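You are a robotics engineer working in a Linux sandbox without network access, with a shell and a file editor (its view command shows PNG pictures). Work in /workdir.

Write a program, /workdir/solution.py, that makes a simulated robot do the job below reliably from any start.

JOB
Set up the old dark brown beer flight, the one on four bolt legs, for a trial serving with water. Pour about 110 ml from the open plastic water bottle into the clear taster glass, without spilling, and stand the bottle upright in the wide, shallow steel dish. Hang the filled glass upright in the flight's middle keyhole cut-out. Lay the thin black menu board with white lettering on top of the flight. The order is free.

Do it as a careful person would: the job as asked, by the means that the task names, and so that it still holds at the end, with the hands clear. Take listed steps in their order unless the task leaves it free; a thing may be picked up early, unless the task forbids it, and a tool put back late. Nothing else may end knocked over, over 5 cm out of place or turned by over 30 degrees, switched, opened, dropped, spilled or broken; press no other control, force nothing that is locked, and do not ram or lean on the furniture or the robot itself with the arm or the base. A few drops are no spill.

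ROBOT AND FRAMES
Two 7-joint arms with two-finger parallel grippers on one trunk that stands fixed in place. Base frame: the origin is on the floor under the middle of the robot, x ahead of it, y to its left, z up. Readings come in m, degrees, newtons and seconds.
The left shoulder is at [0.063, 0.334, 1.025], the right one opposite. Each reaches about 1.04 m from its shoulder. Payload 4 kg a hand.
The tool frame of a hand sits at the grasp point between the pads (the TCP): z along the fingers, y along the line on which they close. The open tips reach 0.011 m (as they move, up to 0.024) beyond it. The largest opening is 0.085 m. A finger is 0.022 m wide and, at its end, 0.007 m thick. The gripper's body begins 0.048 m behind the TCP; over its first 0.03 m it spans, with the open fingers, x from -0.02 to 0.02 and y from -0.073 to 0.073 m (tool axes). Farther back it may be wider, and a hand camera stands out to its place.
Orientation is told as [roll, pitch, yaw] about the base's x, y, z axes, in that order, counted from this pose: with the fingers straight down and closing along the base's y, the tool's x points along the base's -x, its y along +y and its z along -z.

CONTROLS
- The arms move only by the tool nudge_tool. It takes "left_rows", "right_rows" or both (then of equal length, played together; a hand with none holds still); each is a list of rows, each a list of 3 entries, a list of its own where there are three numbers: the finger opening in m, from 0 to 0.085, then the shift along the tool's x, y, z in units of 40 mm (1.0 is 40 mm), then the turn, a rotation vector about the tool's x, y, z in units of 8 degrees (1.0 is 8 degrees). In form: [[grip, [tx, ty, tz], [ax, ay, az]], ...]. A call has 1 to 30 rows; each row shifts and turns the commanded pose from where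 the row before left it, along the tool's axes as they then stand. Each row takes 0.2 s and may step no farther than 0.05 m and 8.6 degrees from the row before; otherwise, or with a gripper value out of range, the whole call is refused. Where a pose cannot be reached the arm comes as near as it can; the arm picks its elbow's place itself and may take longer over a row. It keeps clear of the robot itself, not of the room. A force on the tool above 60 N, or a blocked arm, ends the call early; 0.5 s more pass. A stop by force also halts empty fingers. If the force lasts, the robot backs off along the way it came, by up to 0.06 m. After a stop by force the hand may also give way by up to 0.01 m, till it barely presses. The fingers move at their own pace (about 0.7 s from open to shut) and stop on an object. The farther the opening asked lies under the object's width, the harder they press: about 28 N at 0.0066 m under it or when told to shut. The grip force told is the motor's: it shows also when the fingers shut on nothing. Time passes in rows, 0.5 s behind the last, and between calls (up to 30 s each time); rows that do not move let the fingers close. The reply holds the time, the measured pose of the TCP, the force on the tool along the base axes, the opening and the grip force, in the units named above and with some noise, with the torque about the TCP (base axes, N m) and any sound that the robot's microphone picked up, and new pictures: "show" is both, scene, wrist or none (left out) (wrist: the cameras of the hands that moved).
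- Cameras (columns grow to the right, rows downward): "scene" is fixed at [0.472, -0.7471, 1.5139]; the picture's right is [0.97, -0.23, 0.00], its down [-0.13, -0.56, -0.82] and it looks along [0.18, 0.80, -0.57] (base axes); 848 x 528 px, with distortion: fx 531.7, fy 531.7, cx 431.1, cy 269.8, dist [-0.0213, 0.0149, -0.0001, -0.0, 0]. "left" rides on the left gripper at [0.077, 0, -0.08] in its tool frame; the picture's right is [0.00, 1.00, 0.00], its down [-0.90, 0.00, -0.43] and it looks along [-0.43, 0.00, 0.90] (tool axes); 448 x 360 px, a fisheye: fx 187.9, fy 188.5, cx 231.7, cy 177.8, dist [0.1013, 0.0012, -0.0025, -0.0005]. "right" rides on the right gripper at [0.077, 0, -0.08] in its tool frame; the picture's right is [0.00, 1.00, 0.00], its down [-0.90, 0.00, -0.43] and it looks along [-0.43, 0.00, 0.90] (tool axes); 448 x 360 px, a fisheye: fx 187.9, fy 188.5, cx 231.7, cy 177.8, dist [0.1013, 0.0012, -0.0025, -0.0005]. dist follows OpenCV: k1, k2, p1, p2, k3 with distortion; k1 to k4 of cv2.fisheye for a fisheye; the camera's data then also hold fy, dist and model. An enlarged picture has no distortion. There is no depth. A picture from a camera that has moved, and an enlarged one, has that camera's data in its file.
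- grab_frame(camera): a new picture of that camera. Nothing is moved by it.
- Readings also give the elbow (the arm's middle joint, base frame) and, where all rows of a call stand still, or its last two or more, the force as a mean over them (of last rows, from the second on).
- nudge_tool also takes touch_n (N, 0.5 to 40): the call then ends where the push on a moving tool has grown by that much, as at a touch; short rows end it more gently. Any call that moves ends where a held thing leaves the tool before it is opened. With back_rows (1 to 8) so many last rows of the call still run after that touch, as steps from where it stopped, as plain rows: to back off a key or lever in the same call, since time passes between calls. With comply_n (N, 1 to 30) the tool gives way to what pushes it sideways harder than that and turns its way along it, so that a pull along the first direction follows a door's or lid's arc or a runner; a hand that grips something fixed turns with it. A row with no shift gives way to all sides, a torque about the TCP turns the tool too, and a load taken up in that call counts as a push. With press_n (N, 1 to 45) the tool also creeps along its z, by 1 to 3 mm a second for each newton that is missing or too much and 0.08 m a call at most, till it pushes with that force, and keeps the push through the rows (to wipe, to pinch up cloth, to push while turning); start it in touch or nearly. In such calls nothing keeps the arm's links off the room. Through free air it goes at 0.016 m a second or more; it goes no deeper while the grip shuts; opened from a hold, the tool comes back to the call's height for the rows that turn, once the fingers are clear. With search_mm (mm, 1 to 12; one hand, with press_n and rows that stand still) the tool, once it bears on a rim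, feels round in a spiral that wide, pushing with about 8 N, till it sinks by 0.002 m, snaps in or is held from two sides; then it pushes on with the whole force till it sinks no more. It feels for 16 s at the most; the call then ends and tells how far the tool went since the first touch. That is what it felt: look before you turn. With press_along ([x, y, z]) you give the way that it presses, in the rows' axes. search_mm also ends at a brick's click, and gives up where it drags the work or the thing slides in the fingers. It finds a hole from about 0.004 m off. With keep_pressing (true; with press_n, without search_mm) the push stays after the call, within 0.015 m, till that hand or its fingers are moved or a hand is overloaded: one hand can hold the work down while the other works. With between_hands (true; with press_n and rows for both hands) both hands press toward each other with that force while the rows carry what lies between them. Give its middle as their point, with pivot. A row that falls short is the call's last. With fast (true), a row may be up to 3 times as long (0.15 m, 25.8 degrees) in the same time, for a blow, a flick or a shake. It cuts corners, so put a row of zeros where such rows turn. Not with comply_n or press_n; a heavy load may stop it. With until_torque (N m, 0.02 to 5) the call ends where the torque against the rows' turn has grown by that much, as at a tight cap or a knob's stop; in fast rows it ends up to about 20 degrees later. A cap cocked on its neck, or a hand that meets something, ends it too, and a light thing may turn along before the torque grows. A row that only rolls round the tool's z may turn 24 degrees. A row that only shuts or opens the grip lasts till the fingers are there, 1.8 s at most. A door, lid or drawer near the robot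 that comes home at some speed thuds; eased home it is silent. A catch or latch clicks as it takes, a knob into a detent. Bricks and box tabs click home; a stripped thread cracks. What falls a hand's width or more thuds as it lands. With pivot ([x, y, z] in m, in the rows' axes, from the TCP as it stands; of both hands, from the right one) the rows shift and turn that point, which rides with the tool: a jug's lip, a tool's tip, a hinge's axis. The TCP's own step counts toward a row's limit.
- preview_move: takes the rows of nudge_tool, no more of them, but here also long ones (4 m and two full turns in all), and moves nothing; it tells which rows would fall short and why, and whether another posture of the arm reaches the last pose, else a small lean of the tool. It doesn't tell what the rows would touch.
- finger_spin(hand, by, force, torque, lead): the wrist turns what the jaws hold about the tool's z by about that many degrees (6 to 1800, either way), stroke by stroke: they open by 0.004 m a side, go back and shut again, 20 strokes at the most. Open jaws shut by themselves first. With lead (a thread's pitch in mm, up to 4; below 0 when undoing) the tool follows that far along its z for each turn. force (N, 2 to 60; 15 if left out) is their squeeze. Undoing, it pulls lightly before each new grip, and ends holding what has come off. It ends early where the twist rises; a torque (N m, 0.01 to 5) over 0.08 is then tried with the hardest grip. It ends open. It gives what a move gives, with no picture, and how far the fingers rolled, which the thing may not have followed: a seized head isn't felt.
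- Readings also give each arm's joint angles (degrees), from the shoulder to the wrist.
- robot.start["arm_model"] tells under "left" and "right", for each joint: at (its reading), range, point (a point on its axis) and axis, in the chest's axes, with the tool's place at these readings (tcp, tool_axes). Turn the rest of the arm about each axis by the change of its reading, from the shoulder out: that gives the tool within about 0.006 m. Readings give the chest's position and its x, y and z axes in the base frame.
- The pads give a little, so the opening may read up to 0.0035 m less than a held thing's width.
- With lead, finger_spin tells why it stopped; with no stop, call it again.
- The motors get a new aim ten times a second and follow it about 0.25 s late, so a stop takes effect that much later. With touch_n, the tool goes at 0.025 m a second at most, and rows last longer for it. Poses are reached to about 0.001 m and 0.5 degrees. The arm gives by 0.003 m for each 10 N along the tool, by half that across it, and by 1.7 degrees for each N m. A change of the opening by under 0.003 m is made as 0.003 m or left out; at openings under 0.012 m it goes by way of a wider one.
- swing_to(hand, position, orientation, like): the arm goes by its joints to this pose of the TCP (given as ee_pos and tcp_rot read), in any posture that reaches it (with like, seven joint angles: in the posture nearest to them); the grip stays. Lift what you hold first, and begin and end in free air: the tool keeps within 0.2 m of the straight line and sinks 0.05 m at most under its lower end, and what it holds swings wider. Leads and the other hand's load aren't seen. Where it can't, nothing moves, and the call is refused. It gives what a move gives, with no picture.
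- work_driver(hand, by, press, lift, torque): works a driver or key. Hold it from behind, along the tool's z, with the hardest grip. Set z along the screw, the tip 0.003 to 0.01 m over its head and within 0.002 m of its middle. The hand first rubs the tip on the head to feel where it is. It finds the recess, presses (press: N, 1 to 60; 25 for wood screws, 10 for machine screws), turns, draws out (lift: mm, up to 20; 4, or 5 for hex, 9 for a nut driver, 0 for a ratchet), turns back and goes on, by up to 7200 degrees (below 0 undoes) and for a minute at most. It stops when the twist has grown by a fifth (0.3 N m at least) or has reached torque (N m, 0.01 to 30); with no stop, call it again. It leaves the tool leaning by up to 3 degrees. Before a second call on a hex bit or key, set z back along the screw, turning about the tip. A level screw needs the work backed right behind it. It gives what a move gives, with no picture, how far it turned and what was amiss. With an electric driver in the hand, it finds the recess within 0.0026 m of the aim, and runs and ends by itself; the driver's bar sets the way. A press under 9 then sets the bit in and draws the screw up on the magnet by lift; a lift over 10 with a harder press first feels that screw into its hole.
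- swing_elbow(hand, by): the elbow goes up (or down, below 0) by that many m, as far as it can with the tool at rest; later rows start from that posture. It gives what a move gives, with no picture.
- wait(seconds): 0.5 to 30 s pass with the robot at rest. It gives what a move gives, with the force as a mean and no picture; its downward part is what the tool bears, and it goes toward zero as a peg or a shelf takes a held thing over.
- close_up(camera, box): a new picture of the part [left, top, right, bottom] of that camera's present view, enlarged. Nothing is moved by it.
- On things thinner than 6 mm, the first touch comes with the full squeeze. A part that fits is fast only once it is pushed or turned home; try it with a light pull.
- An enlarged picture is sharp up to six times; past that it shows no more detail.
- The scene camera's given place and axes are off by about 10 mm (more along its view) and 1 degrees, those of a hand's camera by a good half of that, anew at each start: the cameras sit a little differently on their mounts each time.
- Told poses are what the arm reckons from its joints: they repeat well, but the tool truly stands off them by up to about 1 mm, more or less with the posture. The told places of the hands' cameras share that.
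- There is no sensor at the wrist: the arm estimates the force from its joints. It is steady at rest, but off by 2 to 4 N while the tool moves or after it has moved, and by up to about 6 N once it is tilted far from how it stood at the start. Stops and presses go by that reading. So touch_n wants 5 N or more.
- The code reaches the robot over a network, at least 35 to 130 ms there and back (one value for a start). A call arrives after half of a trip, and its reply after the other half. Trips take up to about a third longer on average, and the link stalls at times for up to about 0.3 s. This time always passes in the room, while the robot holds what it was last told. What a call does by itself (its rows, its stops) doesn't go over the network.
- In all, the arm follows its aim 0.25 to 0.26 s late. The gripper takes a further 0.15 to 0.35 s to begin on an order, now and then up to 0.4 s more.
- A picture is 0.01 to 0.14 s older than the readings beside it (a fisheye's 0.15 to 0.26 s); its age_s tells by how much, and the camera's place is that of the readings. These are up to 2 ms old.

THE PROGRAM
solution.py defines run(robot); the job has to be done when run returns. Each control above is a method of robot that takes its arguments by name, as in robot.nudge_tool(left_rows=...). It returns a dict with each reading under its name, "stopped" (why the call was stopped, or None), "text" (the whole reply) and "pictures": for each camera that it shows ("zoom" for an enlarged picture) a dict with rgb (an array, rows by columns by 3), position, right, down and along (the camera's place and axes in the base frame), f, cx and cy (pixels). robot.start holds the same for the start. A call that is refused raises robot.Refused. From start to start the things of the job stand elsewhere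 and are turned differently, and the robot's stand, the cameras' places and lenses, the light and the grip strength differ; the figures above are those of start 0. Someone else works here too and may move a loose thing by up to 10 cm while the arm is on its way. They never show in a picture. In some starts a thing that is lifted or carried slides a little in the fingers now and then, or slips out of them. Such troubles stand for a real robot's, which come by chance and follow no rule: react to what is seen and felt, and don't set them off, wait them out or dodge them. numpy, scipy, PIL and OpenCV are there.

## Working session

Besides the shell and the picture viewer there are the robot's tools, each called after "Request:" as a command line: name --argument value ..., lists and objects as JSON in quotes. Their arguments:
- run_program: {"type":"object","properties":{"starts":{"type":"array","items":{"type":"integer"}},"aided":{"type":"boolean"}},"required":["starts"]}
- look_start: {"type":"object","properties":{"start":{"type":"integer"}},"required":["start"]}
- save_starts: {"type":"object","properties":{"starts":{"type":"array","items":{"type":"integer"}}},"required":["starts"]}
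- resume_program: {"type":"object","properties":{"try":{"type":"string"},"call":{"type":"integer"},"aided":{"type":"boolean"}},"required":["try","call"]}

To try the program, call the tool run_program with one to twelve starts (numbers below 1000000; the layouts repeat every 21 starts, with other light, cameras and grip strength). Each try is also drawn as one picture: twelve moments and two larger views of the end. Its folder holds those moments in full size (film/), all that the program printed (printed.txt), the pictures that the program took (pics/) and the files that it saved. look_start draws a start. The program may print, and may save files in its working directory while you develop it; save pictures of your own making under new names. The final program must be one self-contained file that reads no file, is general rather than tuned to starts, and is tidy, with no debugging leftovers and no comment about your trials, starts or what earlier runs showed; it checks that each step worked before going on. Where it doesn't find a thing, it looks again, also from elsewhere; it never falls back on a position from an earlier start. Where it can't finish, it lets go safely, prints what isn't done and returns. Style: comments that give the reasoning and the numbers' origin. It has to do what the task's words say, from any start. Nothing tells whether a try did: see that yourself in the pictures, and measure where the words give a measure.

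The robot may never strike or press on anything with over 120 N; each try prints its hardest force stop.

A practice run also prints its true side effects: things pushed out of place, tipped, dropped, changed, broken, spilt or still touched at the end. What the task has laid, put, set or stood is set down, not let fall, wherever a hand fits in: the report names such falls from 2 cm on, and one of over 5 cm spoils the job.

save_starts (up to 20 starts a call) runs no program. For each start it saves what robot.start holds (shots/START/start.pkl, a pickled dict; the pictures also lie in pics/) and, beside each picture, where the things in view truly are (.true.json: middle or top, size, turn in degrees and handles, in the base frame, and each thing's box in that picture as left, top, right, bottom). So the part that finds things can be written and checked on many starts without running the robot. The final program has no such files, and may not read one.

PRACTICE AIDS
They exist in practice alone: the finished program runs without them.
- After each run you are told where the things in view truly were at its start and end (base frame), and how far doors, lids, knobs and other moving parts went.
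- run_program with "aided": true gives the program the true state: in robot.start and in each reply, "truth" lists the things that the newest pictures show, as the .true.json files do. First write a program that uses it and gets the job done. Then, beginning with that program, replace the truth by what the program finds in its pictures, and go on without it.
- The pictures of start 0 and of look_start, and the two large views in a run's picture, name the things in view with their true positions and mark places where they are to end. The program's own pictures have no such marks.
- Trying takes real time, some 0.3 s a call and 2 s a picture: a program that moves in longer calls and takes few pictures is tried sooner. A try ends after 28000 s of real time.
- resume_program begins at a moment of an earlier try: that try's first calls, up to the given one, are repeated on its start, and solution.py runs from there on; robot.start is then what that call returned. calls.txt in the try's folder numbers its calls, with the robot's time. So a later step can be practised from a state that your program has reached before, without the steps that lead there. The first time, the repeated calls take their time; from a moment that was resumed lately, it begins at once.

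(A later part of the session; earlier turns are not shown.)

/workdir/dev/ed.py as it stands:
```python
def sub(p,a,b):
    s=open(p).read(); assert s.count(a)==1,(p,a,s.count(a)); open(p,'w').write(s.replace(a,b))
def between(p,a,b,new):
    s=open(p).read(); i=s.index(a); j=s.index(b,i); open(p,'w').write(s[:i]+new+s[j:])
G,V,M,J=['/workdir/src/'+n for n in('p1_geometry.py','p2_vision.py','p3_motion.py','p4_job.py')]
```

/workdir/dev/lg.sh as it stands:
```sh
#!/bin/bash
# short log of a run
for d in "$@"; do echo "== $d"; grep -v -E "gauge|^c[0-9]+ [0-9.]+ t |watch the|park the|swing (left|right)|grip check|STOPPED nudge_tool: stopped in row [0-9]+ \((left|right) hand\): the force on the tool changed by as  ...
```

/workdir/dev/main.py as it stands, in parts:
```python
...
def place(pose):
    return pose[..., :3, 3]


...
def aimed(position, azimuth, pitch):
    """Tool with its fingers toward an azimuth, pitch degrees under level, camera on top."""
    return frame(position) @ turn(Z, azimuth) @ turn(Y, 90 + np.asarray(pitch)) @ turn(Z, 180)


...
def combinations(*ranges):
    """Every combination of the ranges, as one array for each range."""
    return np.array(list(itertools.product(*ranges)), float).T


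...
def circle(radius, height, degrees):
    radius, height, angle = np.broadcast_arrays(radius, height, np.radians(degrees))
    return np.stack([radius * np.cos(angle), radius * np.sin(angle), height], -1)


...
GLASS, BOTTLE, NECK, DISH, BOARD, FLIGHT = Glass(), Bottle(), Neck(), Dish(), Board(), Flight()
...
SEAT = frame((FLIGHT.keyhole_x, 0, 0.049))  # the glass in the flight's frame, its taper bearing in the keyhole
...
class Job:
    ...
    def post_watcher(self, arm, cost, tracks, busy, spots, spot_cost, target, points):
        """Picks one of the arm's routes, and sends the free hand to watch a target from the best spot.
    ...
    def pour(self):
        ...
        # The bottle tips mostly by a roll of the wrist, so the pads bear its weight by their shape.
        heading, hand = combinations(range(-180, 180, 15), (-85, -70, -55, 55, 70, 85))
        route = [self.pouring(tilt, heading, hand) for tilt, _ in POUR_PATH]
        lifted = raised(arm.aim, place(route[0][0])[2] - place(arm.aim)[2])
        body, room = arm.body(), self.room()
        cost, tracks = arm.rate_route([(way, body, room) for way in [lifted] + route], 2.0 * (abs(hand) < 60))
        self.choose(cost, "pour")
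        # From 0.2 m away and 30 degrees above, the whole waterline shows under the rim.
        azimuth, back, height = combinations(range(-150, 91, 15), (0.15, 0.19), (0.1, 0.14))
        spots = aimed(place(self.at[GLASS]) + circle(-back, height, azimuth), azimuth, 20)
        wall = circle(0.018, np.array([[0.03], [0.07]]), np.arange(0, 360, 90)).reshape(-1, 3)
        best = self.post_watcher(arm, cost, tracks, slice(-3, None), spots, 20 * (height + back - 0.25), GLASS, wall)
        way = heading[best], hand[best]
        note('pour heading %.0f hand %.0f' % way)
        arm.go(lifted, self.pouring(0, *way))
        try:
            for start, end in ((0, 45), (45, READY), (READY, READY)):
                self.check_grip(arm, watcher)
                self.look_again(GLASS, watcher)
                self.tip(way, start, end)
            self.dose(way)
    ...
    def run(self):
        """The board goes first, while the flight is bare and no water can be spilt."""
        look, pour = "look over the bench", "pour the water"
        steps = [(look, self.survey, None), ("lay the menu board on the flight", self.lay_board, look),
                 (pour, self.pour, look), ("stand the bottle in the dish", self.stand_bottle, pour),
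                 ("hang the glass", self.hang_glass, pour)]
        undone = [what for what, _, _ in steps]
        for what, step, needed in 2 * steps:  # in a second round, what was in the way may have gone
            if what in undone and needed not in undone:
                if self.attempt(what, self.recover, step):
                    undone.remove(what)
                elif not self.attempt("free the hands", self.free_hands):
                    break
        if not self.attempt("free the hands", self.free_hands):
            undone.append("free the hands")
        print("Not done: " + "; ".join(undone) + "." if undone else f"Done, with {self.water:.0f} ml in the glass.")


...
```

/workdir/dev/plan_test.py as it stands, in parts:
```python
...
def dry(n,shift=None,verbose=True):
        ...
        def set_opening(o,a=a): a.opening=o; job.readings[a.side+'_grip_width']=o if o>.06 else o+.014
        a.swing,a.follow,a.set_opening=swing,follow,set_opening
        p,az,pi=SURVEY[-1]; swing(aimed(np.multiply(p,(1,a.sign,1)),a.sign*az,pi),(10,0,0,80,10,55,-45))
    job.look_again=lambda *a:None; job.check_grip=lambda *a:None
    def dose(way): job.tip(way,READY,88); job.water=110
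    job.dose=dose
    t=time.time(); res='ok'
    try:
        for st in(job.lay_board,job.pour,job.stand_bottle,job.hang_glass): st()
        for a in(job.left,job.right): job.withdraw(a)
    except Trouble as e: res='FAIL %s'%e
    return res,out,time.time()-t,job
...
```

```bash
cd /workdir/dev; ./lg.sh 026_start109 | grep -v "look for" | cut -c1-140 | head -50
```

```text
== 026_start109
c26 44.0 bench 0.8593
c26 44.0 [1] detect flight at 0.859: 0.77 / 0.43
c26 44.0 [2] detect dish at 0.859: 1.11 / 0.52
c26 44.0 [3] detect bottle at 0.859: 0.68 / 0.20
c26 44.0 [4] detect menu board at 0.879: 1.79 / 1.51
c26 44.0 [5] detect glass at 0.859: 0.57 / 0.26
c27 77.5 take the menu board: 16 of 18, cost 0.6
c27 77.5 grip az -90 pitch 65 
c31 87.3 [6] detect menu board at 0.879: 2.49 / 1.86
c34 89.6 [7] detect menu board at 0.879: 2.32 / 1.82
c36 93.3 width 0.0499 force 43.0
c37 95.1 put the menu board down: 33 of 162, cost 9.2
c37 95.1 put spot 3 level 0.14 swerve 0.00 az -66 lean 12
c38 97.6 STOPPED nudge_tool: stopped in row 9 (left hand): the held thing left the tool; the commanded pose is now the measured one
c38 97.6 Trouble while trying to lay the menu board on the flight: the left arm stopped: stopped in row 9 (left hand): the held thing left t
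c54 124.7 [8] detect menu board at 0.859: 2.31 / 1.33
c54 124.7 take the menu board: 18 of 18, cost 6.8
c54 124.7 grip az -96 pitch 65 
c58 140.5 [9] detect menu board at 0.859: 2.49 / 1.81
c61 142.8 [10] detect menu board at 0.859: 2.38 / 1.83
c63 146.3 SOUND 38]
left joints allow a turn about the tool's z of: [150.0, -340.0]
chest position: [-0.0001, -0.0002, 1.0248]
chest axes: [[1.0, 0.0, 0.0002], [0.0, 1.0, 0.0002], [-0.0002, -0.0002, 1.0]]
heard: thud
c63 146.3 width 0.0384 force 6.0
c64 148.7 Trouble while trying to lay the menu board on the flight: the fingers did not close on the menu board.
c79 174.4 [11] detect menu board at 0.859: 2.44 / 1.62
c79 174.4 take the menu board: 18 of 18, cost 6.6
c79 174.4 grip az -95 pitch 65 
c83 191.2 [12] detect menu board at 0.859: 2.40 / 1.78
c86 193.7 [13] detect menu board at 0.859: 2.32 / 1.73
c88 197.4 width 0.0499 force 42.7
c89 199.2 put the menu board down: 37 of 162, cost 9.2
c89 199.2 put spot 3 level 0.14 swerve 0.00 az -66 lean 12
c90 201.4 STOPPED nudge_tool: stopped in row 6 (left hand): the held thing left the tool; the commanded pose is now the measured one
c90 201.4 Trouble while trying to lay the menu board on the flight: the left arm stopped: stopped in row 6 (left hand): the held thing left 
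c106 228.6 [14] detect menu board at 0.859: 2.30 / 1.20
c106 228.6 take the menu board: 18 of 18, cost 6.8
c106 228.6 grip az -94 pitch 65 
c110 245.1 [15] detect menu board at 0.859: 2.47 / 1.86
c113 247.6 [16] detect menu board at 0.859: 2.29 / 1.76
c115 251.2 width 0.0499 force 42.4
c116 253.0 put the menu board down: 37 of 162, cost 9.2
c116 253.0 put spot 3 level 0.07 swerve -0.12 az -66 lean 12
c117 260.2 STOPPED nudge_tool: stopped in row 30 (left hand): the held thing left the tool; the commanded pose is now the measured one
c117 260.2 Trouble while trying to lay the menu board on the flight: the left arm stopped: stopped in row 30 (left hand): the held thing lef
c149 302.6 bench 0.8602
c149 302.6 [17] detect flight at 0.860: 0.64 / 0.31
```

```bash
cd /workdir/dev; ./lg.sh 026_start109 | grep -v -E "look for|no clear way to take|take the menu board: 0" | cut -c1-120 | sed -n 50,72p; for s in 100 108; do ./lg.sh 026_start$s | tail -1; done; grep -h SOUND -A4 ../runs/026_start10[028]/log.txt | grep heard
```

```text
c149 302.6 [17] detect flight at 0.860: 0.64 / 0.31
c149 302.6 [18] detect dish at 0.860: 1.17 / 0.42
c149 302.6 [19] detect bottle at 0.860: 0.91 / 0.24
c149 302.6 [20] detect menu board at 0.969: 1.86 / 1.44
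c149 302.6 [21] detect glass at 0.860: 0.72 / 0.38
c181 373.1 bench 0.8605
c181 373.1 [22] detect flight at 0.860: 0.64 / 0.32
c181 373.1 [23] detect dish at 0.860: 1.09 / 0.00
c181 373.1 [24] detect bottle at 0.860: 0.89 / 0.22
c181 373.1 [25] detect menu board at 0.969: 1.88 / 1.46
c181 373.1 [26] detect glass at 0.860: 0.70 / 0.40
c184 411.3 take the bottle: 43 of 80, cost 2.4
c184 411.3 grip az 4 pitch 20 
c188 420.8 [27] detect bottle at 0.860: 1.04 / 0.21
c191 423.2 [28] detect bottle at 0.860: 0.96 / 0.00
c194 425.4 [29] detect bottle at 0.860: 0.86 / 0.00
c196 429.1 width 0.0583 force 42.8
c197 430.8 pour: 44 of 144, cost 0.9
c197 430.8 route cost 0.9; watch az -105 pitch 20 at [0.46 0.03 0.96] cost 0.7
c203 443.4 [30] detect glass at 0.860: 0.90 / 0.00
c203 443.4 pour heading 60 hand -70
c208 452.5 ring 1.00 neck 0.68
c208 452.5 [31] in hand bottle shift [-1. 0.1 3.3] turn 2.5 width 0.0580
80/5.6 80.5/11.9 81/20.8 81.5/29.7 82/37.3 82.5/48.6 83/57.2 83.5/67.6 83.5/75.4 83.5/82.7 83.5/87.6 83.5/91.0 83.5/96.2 83.5/97.9 83.5/97.9 84/100.6 84.5/102.3 85/108.7 85/114.2 
86/9.2 86.5/23.7 87/30.9 87/39.9 87/46.6 87.5/54.3 88/60.8 88.5/66.8 89/78.6 89/81.8 89/89.3 89/95.3 89/97.1 89/100.6 89/101.5 89.5/104.1 90/107.7 90.5/116.1 90.5/119.8 
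```

View /workdir/runs/026_start109/film.png

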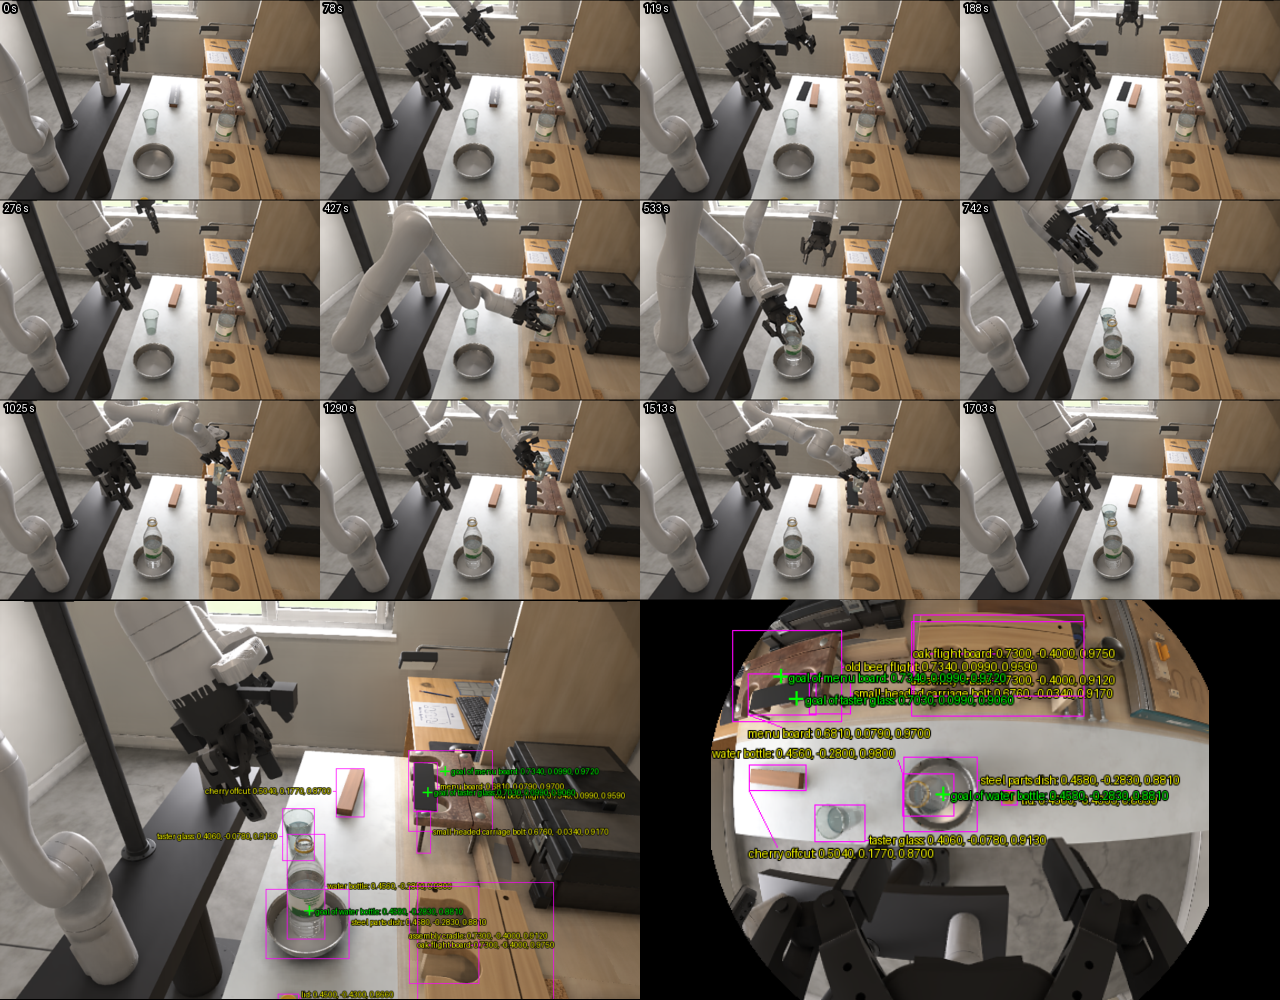

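```bash
cd /workdir; cp -r src dev/src_v2; cd dev; python3 - <<'EOF'
from ed import *
sub(J,'''        look, pour = "look over the bench", "pour the water"
        steps = [(look, self.survey, None), ("lay the menu board on the flight", self.lay_board, look),
                 (pour, self.pour, look), ("stand the bottle in the dish", self.stand_bottle, pour),
                 ("hang the glass", self.hang_glass, pour)]
''','''        look, hang, pour = "look over the bench", "hang the glass", "pour the water"
        steps = [(look, self.survey, None), ("lay the menu board on the flight", self.lay_board, look),
                 (hang, self.hang_glass, look), (pour, self.pour, hang),
                 ("stand the bottle in the dish", self.stand_bottle, pour)]
''')
sub(J,'''        azimuth, back, height = combinations(range(-150, 91, 15), (0.15, 0.19), (0.1, 0.14))
        spots = aimed(place(self.at[GLASS]) + circle(-back, height, azimuth), azimuth, 20)
        wall = circle(0.018, np.array([[0.03], [0.07]]), np.arange(0, 360, 90)).reshape(-1, 3)
        best = self.post_watcher(arm, cost, tracks, slice(-3, None), spots, 20 * (height + back - 0.25), GLASS, wall)
''','''        azimuth, back, height = combinations(range(-40, 41, 10), (0.15, 0.19), (0.08, 0.1, 0.14))
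        spots = self.at[FLIGHT] @ SEAT @ aimed(circle(-back, height, azimuth), azimuth, 20)
        spot_cost = 20 * (abs(height - 0.1) + back - 0.15) + (azimuth / 15) ** 2
        wall = circle(0.018, 0.075, np.arange(0, 360, 45))
        best = self.post_watcher(arm, cost, tracks, slice(-3, None), spots, spot_cost, GLASS, wall)
''')
sub('plan_test.py','(job.lay_board,job.pour,job.stand_bottle,job.hang_glass)','(job.lay_board,job.hang_glass,job.pour,job.stand_bottle)')
EOF
python3 -c "import ds"; cat > t25.py <<'EOF'
from plan_test import *
for n in map(int,sys.argv[1:]):
    res,out,t,job=dry(n); i=[k for k,o in enumerate(out) if o.startswith('take the bottle')]
    print(n,place(job.at[FLIGHT])[:2].round(2),res,' | '.join(o for o in out[i[0]:] if 'park' not in o).replace('the ','').replace(', cost','').split('| put spot')[0] if i else out[-3:])
EOF
python3 t25.py $(seq 0 20) | sed -E 's/joints \[[^]]*\]//'
```

```text
0 [0.78 0.1 ] ok take bottle: 24 of 80 2.7 | grip az -31 pitch 20  | width 0.0610 force 0.1 | pour: 19 of 144 3.1 | watch glass: 30 of 54 0.6 | watch glass: 42 of 7776 10.1 | route cost 3.1; watch az -30 pitch 20 at [0.62 0.18 1.01] cost 5.6 | pour heading 90 hand -70 | put bottle down: 62 of 171 1.5 
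1 [0.83 0.15] ok take bottle: 40 of 80 1.4 | grip az 11 pitch 20  | width 0.0610 force 0.0 | pour: 20 of 144 10.3 | watch glass: 45 of 54 0.4 | watch glass: 52 of 7776 15.0 | route cost 12.3; watch az -20 pitch 20 at [0.66 0.2  0.99] cost 2.7 | pour heading 105 hand -70 | put bottle down: 81 of 171 1.9 
2 [0.83 0.1 ] ok take bottle: 45 of 80 1.5 | grip az -3 pitch 20  | width 0.0610 force 0.0 | pour: 21 of 144 3.7 | watch glass: 42 of 54 0.5 | watch glass: 49 of 7776 12.4 | route cost 10.0; watch az -10 pitch 20 at [0.61 0.13 1.01] cost 1.9 | pour heading 105 hand -70 | put bottle down: 28 of 171 3.7 
3 [0.78 0.1 ] ok take bottle: 62 of 80 1.9 | grip az 39 pitch 20  | width 0.0610 force 0.1 | pour: 18 of 144 0.9 | watch glass: 51 of 54 0.6 | watch glass: 131 of 7776 6.8 | route cost 5.1; watch az -10 pitch 20 at [0.6  0.13 0.99] cost 1.8 | pour heading 105 hand -55 | put bottle down: 69 of 171 1.0 
4 [0.73 0.1 ] ok take bottle: 43 of 80 2.5 | grip az 4 pitch 20  | width 0.0610 force 0.1 | pour: 35 of 144 3.2 | watch glass: 42 of 54 0.7 | watch glass: 36 of 7776 12.0 | route cost 3.2; watch az -40 pitch 20 at [0.59 0.2  0.99] cost 8.7 | pour heading 90 hand -70 | put bottle down: 70 of 171 1.9 
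5 [0.78 0.1 ] ok take bottle: 36 of 80 1.7 | grip az -17 pitch 20  | width 0.0610 force 0.0 | pour: 19 of 144 2.9 | watch glass: 36 of 54 0.6 | watch glass: 45 of 7776 10.1 | route cost 3.1; watch az -30 pitch 20 at [0.62 0.18 1.01] cost 5.6 | pour heading 90 hand -70 | put bottle down: 54 of 171 1.6 
6 [0.78 0.15] ok take bottle: 36 of 80 1.8 | grip az -24 pitch 20  | width 0.0610 force 0.1 | pour: 18 of 144 3.0 | watch glass: 36 of 54 0.4 | watch glass: 71 of 7776 8.7 | route cost 3.2; watch az -30 pitch 20 at [0.62 0.22 0.99] cost 5.5 | pour heading 90 hand -70 | put bottle down: 102 of 171 1.1 
7 [0.83 0.1 ] ok take bottle: 37 of 80 1.3 | grip az 4 pitch 20  | width 0.0610 force 0.0 | pour: 23 of 144 8.3 | watch glass: 42 of 54 0.5 | watch glass: 31 of 7776 15.4 | route cost 9.7; watch az -30 pitch 20 at [0.67 0.18 0.99] cost 5.7 | pour heading 90 hand -70 | put bottle down: 79 of 171 3.4 
8 [0.83 0.15] ok take bottle: 40 of 80 3.2 | grip az 46 pitch 20  | width 0.0610 force 0.0 | pour: 20 of 144 0.8 | watch glass: 54 of 54 0.4 | watch glass: 56 of 7776 5.0 | route cost 2.3; watch az -20 pitch 20 at [0.66 0.2  0.99] cost 2.7 | pour heading 105 hand -70 | put bottle down: 107 of 171 1.4 
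9 [0.78 0.15] ok take bottle: 55 of 80 2.0 | grip az 11 pitch 20  | width 0.0610 force 0.0 | pour: 27 of 144 9.8 | watch glass: 42 of 54 0.4 | watch glass: 38 of 7776 18.5 | route cost 11.3; watch az -30 pitch 20 at [0.59 0.24 1.01] cost 7.2 | pour heading 90 hand -70 | put bottle down: 35 of 171 3.7 
10 [0.83 0.15] ok take bottle: 58 of 80 0.8 | grip az 18 pitch 20  | width 0.0610 force 0.0 | pour: 20 of 144 10.4 | watch glass: 45 of 54 0.4 | watch glass: 31 of 7776 18.6 | route cost 13.2; watch az -30 pitch 20 at [0.67 0.22 0.99] cost 5.4 | pour heading 90 hand -70 | put bottle down: 76 of 171 5.4 
11 [0.78 0.15] ok take bottle: 40 of 80 2.4 | grip az 39 pitch 20  | width 0.0610 force 0.0 | pour: 25 of 144 1.0 | watch glass: 51 of 54 0.4 | watch glass: 64 of 7776 10.8 | route cost 5.9; watch az -20 pitch 20 at [0.61 0.2  0.99] cost 4.9 | pour heading 105 hand -70 | put bottle down: 83 of 171 3.3 
12 [0.78 0.15] ok take bottle: 41 of 80 1.4 | grip az 11 pitch 20  | width 0.0610 force 0.1 | pour: 29 of 144 10.7 | watch glass: 45 of 54 0.4 | watch glass: 37 of 7776 19.4 | route cost 12.2; watch az -30 pitch 20 at [0.59 0.24 1.01] cost 7.2 | pour heading 90 hand -70 | put bottle down: 66 of 171 3.8 
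13 [0.78 0.15] ok take bottle: 28 of 80 2.0 | grip az -38 pitch 20  | width 0.0610 force 0.1 | pour: 25 of 144 1.9 | watch glass: 18 of 54 0.5 | watch glass: 47 of 7776 8.2 | route cost 3.3; watch az -20 pitch 20 at [0.61 0.2  0.99] cost 4.9 | pour heading 105 hand -70 | put bottle down: 113 of 171 3.4 
14 [0.78 0.2 ] ok take bottle: 38 of 80 1.3 | grip az 18 pitch 20  | width 0.0610 force 0.0 | pour: 21 of 144 10.8 | watch glass: 48 of 54 0.7 | watch glass: 33 of 7776 18.6 | route cost 12.5; watch az -30 pitch 20 at [0.59 0.3  1.01] cost 6.1 | pour heading 90 hand -70 | put bottle down: 75 of 171 4.1 
15 [0.78 0.2 ] ok take bottle: 44 of 80 1.0 | grip az -17 pitch 20  | width 0.0610 force 0.1 | pour: 17 of 144 2.0 | watch glass: 36 of 54 0.7 | watch glass: 50 of 7776 8.7 | route cost 3.1; watch az -30 pitch 20 at [0.62 0.28 0.99] cost 5.5 | pour heading 90 hand -70 | put bottle down: 101 of 171 1.2 
16 [0.78 0.2 ] ok take bottle: 37 of 80 1.6 | grip az 4 pitch 20  | width 0.0610 force 0.1 | pour: 13 of 144 3.0 | watch glass: 42 of 54 0.7 | watch glass: 23 of 7776 16.1 | route cost 7.6; watch az -40 pitch 20 at [0.64 0.3  0.99] cost 8.4 | pour heading 90 hand -85 | put bottle down: 119 of 171 1.0 
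17 [0.73 0.1 ] ok take bottle: 43 of 80 2.3 | grip az -3 pitch 20  | width 0.0610 force 0.0 | pour: 35 of 144 2.2 | watch glass: 42 of 54 0.7 | watch glass: 36 of 7776 11.6 | route cost 2.8; watch az -40 pitch 20 at [0.59 0.2  0.99] cost 8.7 | pour heading 90 hand -70 | put bottle down: 78 of 171 1.5 
18 [0.78 0.15] ok take bottle: 46 of 80 1.1 | grip az -17 pitch 20  | width 0.0610 force 0.2 | pour: 18 of 144 2.9 | watch glass: 36 of 54 0.4 | watch glass: 34 of 7776 8.6 | route cost 3.1; watch az -30 pitch 20 at [0.62 0.22 0.99] cost 5.5 | pour heading 90 hand -70 | put bottle down: 64 of 171 1.5 
19 [0.78 0.1 ] ok take bottle: 28 of 80 2.0 | grip az -38 pitch 20  | width 0.0610 force 0.1 | pour: 26 of 144 2.0 | watch glass: 21 of 54 0.6 | watch glass: 50 of 7776 9.9 | route cost 5.9; watch az -20 pitch 20 at [0.61 0.15 0.99] cost 3.9 | pour heading 105 hand -70 | put bottle down: 84 of 171 3.4 
20 [0.78 0.1 ] ok take bottle: 40 of 80 1.4 | grip az -3 pitch 20  | width 0.0610 force 0.1 | pour: 27 of 144 3.7 | watch glass: 42 of 54 0.6 | watch glass: 36 of 7776 13.9 | route cost 6.9; watch az -30 pitch 20 at [0.62 0.18 1.01] cost 5.6 | pour heading 90 hand -70 | put bottle down: 94 of 171 1.5 
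```

```bash
cd /workdir/dev; ls src_v2; grep -n "POUR_PATH" ../src/p4_job.py; sed -n '/def take_bottle/,/def bottle_is_in_dish/p' ../src/p4_job.py | head -75; cat ../solution.py
```

```text
head.txt
p0_note.py
p1_geometry.py
p2_vision.py
p3_motion.py
p4_job.py
77:POUR_PATH = [(0, 0.26), (20, 0.245), (45, 0.17), (60, 0.09), (70, 0.045), (77, 0.025), (95, 0.025)]
493:        lip = frame((-0.008, 0, GLASS.height + np.interp(tilt, *np.transpose(POUR_PATH))))
509:        route = [self.pouring(tilt, heading, hand) for tilt, _ in POUR_PATH]
564:                    if tilt >= (89 if self.water < 2 else POUR_PATH[-1][0]):
    def take_bottle(self):
        # The pads lie just under the shoulder, high enough to pass over the flights beside it.
        azimuth, pitch, height = combinations(range(-45, 91, 7), (20, 30), (0.105, 0.122))
        grips = frame(axes=self.at[BOTTLE][:3, :3].T) @ aimed(np.outer(height, Z), azimuth, pitch)
        cost = (pitch - 20) / 5 + (height - 0.105) * 40 + (azimuth / 60) ** 2
        self.take(self.right, BOTTLE, grips, cost, stops=(0.16, 0.1, 0.06), opening=OPEN, width=0.062)

    def pouring(self, tilt, heading, hand):
        """The tool's pose with the bottle tilted toward a heading; hand is the fingers' azimuth from it.

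        The lip stays 8 mm short of the glass's middle, as the stream curves forward.
        """
        grip = self.right.grip
        lip = frame((-0.008, 0, GLASS.height + np.interp(tilt, *np.transpose(POUR_PATH))))
        bottle = lip @ turn(Y, tilt) @ frame((-0.011, 0, -BOTTLE.height))
        spin = turn(Z, hand - azimuth_of(np.cross(Z, grip[:3, 1])))
        return frame(place(self.at[GLASS])) @ turn(Z, heading) @ bottle @ spin @ grip

    def pour(self):
        """The right hand pours into the glass where it stands, and the left one watches the level."""
        arm, watcher = self.right, self.left
        if self.water > PORTION - 8:
            return
        if arm.thing is not None and place(arm.grip)[2] > 0.138:  # it has slid till the pads are on its shoulder
            self.put_aside(arm)
        if arm.thing is None:
            self.take_bottle()
        # The bottle tips mostly by a roll of the wrist, so the pads bear its weight by their shape.
        heading, hand = combinations(range(-180, 180, 15), (-85, -70, -55, 55, 70, 85))
        route = [self.pouring(tilt, heading, hand) for tilt, _ in POUR_PATH]
        lifted = raised(arm.aim, place(route[0][0])[2] - place(arm.aim)[2])
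        body, room = arm.body(), self.room()
        cost, tracks = arm.rate_route([(way, body, room) for way in [lifted] + route], 2.0 * (abs(hand) < 60))
        self.choose(cost, "pour")
        # From 0.2 m away and 30 degrees above, the whole waterline shows under the rim.
        azimuth, back, height = combinations(range(-40, 41, 10), (0.15, 0.19), (0.08, 0.1, 0.14))
        spots = self.at[FLIGHT] @ SEAT @ aimed(circle(-back, height, azimuth), azimuth, 20)
        spot_cost = 20 * (abs(height - 0.1) + back - 0.15) + (azimuth / 15) ** 2
        wall = circle(0.018, 0.075, np.arange(0, 360, 45))
        best = self.post_watcher(arm, cost, tracks, slice(-3, None), spots, spot_cost, GLASS, wall)
        way = heading[best], hand[best]
        note('pour heading %.0f hand %.0f' % way)
        arm.go(lifted, self.pouring(0, *way))
        try:
            for start, end in ((0, 45), (45, READY), (READY, READY)):
                self.check_grip(arm, watcher)
                self.look_again(GLASS, watcher)
                self.tip(way, start, end)
            self.dose(way)
        finally:
            if arm.holding:
                self.tip(way, lean_of(arm.aim @ inverse(arm.grip)), 0)

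    def tip(self, way, start, end):
        """Tilts the bottle along the pouring path, easing in and out at 3 degrees a row at most."""
        shares = np.linspace(0, 1, 2 + int(abs(end - start) / 2))[1:]
        self.right.go(self.pouring(start, *way))
        self.right.trace([self.pouring(tilt, *way) for tilt in start + (end - start) * shares ** 2 * (3 - 2 * shares)])

    def dose(self, way):
        """Tilts on in small steps while the left hand's camera reads the level."""
        arm, watcher = self.right, self.left
        box = watcher.box_around(GLASS, self.at[GLASS], 0.004)
        gauge = Gauge(self.at[GLASS], watcher.look(box))
        tilt, already = READY, self.water

        def measure():
            volume = gauge.read(watcher.look(box))
            self.water = self.water if volume is None else volume
            note('t %.2f tilt %.2f real %.2f water %.1f' % (self.readings['t'], tilt, lean_of(arm.pose @ inverse(arm.grip)), self.water))
            return self.readings["t"], self.water

        for _ in range(4):  # the pour, and top-ups if it falls short
            record = [measure()]
            try:
import sys; sys.path.insert(0,'/workdir/dev')
import wrap, hooks
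def run(robot): wrap.run(robot, None)
```

```bash
cd /workdir; ls; ls src dev; wc -l src/*; cat src/head.txt; cat src/p0_note.py; cat src/p1_geometry.py
```

```text
dev
mont.py
pics
runs
shots
show_truth.py
solution.py
src
start0
dev:
__pycache__
build.py
cal0.py
ds.py
ed.py
fallback_v1.py
hooks.py
inh.py
kin.py
lg.sh
lib0.py
m.py
main.py
ov.py
plan_test.py
src_v2
stub.sh
t1.py
t10.py
t11.py
t12.py
t13.py
t14.py
t15.py
t16.py
t17.py
t18.py
t19.py
t2.py
t20.py
t21.py
t22.py
t23.py
t24.py
t25.py
t3.py
t4.py
t5.py
t6.py
t7.py
t8.py
t9.py
wrap.py

src:
head.txt
p0_note.py
p1_geometry.py
p2_vision.py
p3_motion.py
p4_job.py
   11 src/head.txt
    4 src/p0_note.py
   95 src/p1_geometry.py
  376 src/p2_vision.py
  319 src/p3_motion.py
  677 src/p4_job.py
 1482 total
"""Sets up the old beer flight for a trial serving with water.

The left hand lays the menu board on the flight. The right hand pours into the glass
where it stands, while the left hand's camera reads the level, and stands the bottle in
the dish. Then the left hand hangs the glass in the middle keyhole.

Things are found by fitting their outlines to the hand cameras' pictures, and every move
is chosen from many candidates with a model of the arms and of what stands on the bench.
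Lengths are in m, angles in degrees.
"""

def note(text, **data):
    pass


import itertools

import cv2
import numpy as np
from scipy.ndimage import gaussian_filter
from scipy.optimize import least_squares
from scipy.spatial.transform import Rotation


class Trouble(Exception):
    """A step did not work; the text says what was seen or felt."""


# --------------------------------------------------------------------------
# Poses: 4 x 4 matrices in the base frame, in stacks where that saves time.
# --------------------------------------------------------------------------

X, Y, Z = np.eye(3)
FINGERS_DOWN = np.diag([-1.0, 1.0, -1.0])  # the tool's axes at roll = pitch = yaw = 0


def frame(position=(0, 0, 0), axes=np.eye(3)):
    position, axes = np.asarray(position, float), np.asarray(axes, float)
    pose = np.zeros(np.broadcast_shapes(position.shape[:-1], axes.shape[:-2]) + (4, 4))
    pose[..., :3, :3], pose[..., :3, 3], pose[..., 3, 3] = axes, position, 1
    return pose


def turn(axis, degrees):
    """Rotation about a unit axis through the origin."""
    vectors = np.radians(np.asarray(degrees, float))[..., None] * axis
    axes = Rotation.from_rotvec(vectors.reshape(-1, 3)).as_matrix()
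    return frame(axes=axes.reshape(vectors.shape[:-1] + (3, 3)))


def rotation_vector(axes):
    return Rotation.from_matrix(axes.reshape(-1, 3, 3)).as_rotvec().reshape(axes.shape[:-1])


inverse = np.linalg.inv


def place(pose):
    return pose[..., :3, 3]


def apply(pose, points):
    """Points (..., n, 3) of a pose's own frame, in the frame around it."""
    return points @ np.swapaxes(pose[..., :3, :3], -1, -2) + pose[..., None, :3, 3]


def raised(pose, height):
    return frame(np.multiply.outer(height, Z)) @ pose


def backed(tool, distance):
    """The tool drawn back along its fingers."""
    return tool @ frame(np.multiply.outer(distance, -Z))


def aimed(position, azimuth, pitch):
    """Tool with its fingers toward an azimuth, pitch degrees under level, camera on top."""
    return frame(position) @ turn(Z, azimuth) @ turn(Y, 90 + np.asarray(pitch)) @ turn(Z, 180)


def azimuth_of(vector):
    return np.degrees(np.arctan2(vector[..., 1], vector[..., 0]))


def lean_of(pose):
    """Degrees between a pose's z and the vertical."""
    return np.degrees(np.arccos(np.clip(pose[..., 2, 2], -1, 1)))


def gap(a, b):
    """Distance (m) and angle (degrees) between two poses."""
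    step = inverse(a) @ b
    angle = np.linalg.norm(rotation_vector(step[..., :3, :3]), axis=-1)
    return np.linalg.norm(place(step), axis=-1), np.degrees(angle)


def blend(a, b, shares):
    """Poses on the straight way from a to b; the shares make the first axis."""
    a, b = np.broadcast_arrays(a, b)
    shares = np.reshape(shares, (-1,) + (1,) * (a.ndim - 1))
    vectors = shares * rotation_vector((inverse(a) @ b)[..., :3, :3])
    turns = Rotation.from_rotvec(vectors.reshape(-1, 3)).as_matrix().reshape(vectors.shape + (3,))
    return frame(place(a) + shares * (place(b) - place(a)), a[..., :3, :3] @ turns)


def combinations(*ranges):
    """Every combination of the ranges, as one array for each range."""
    return np.array(list(itertools.product(*ranges)), float).T
```

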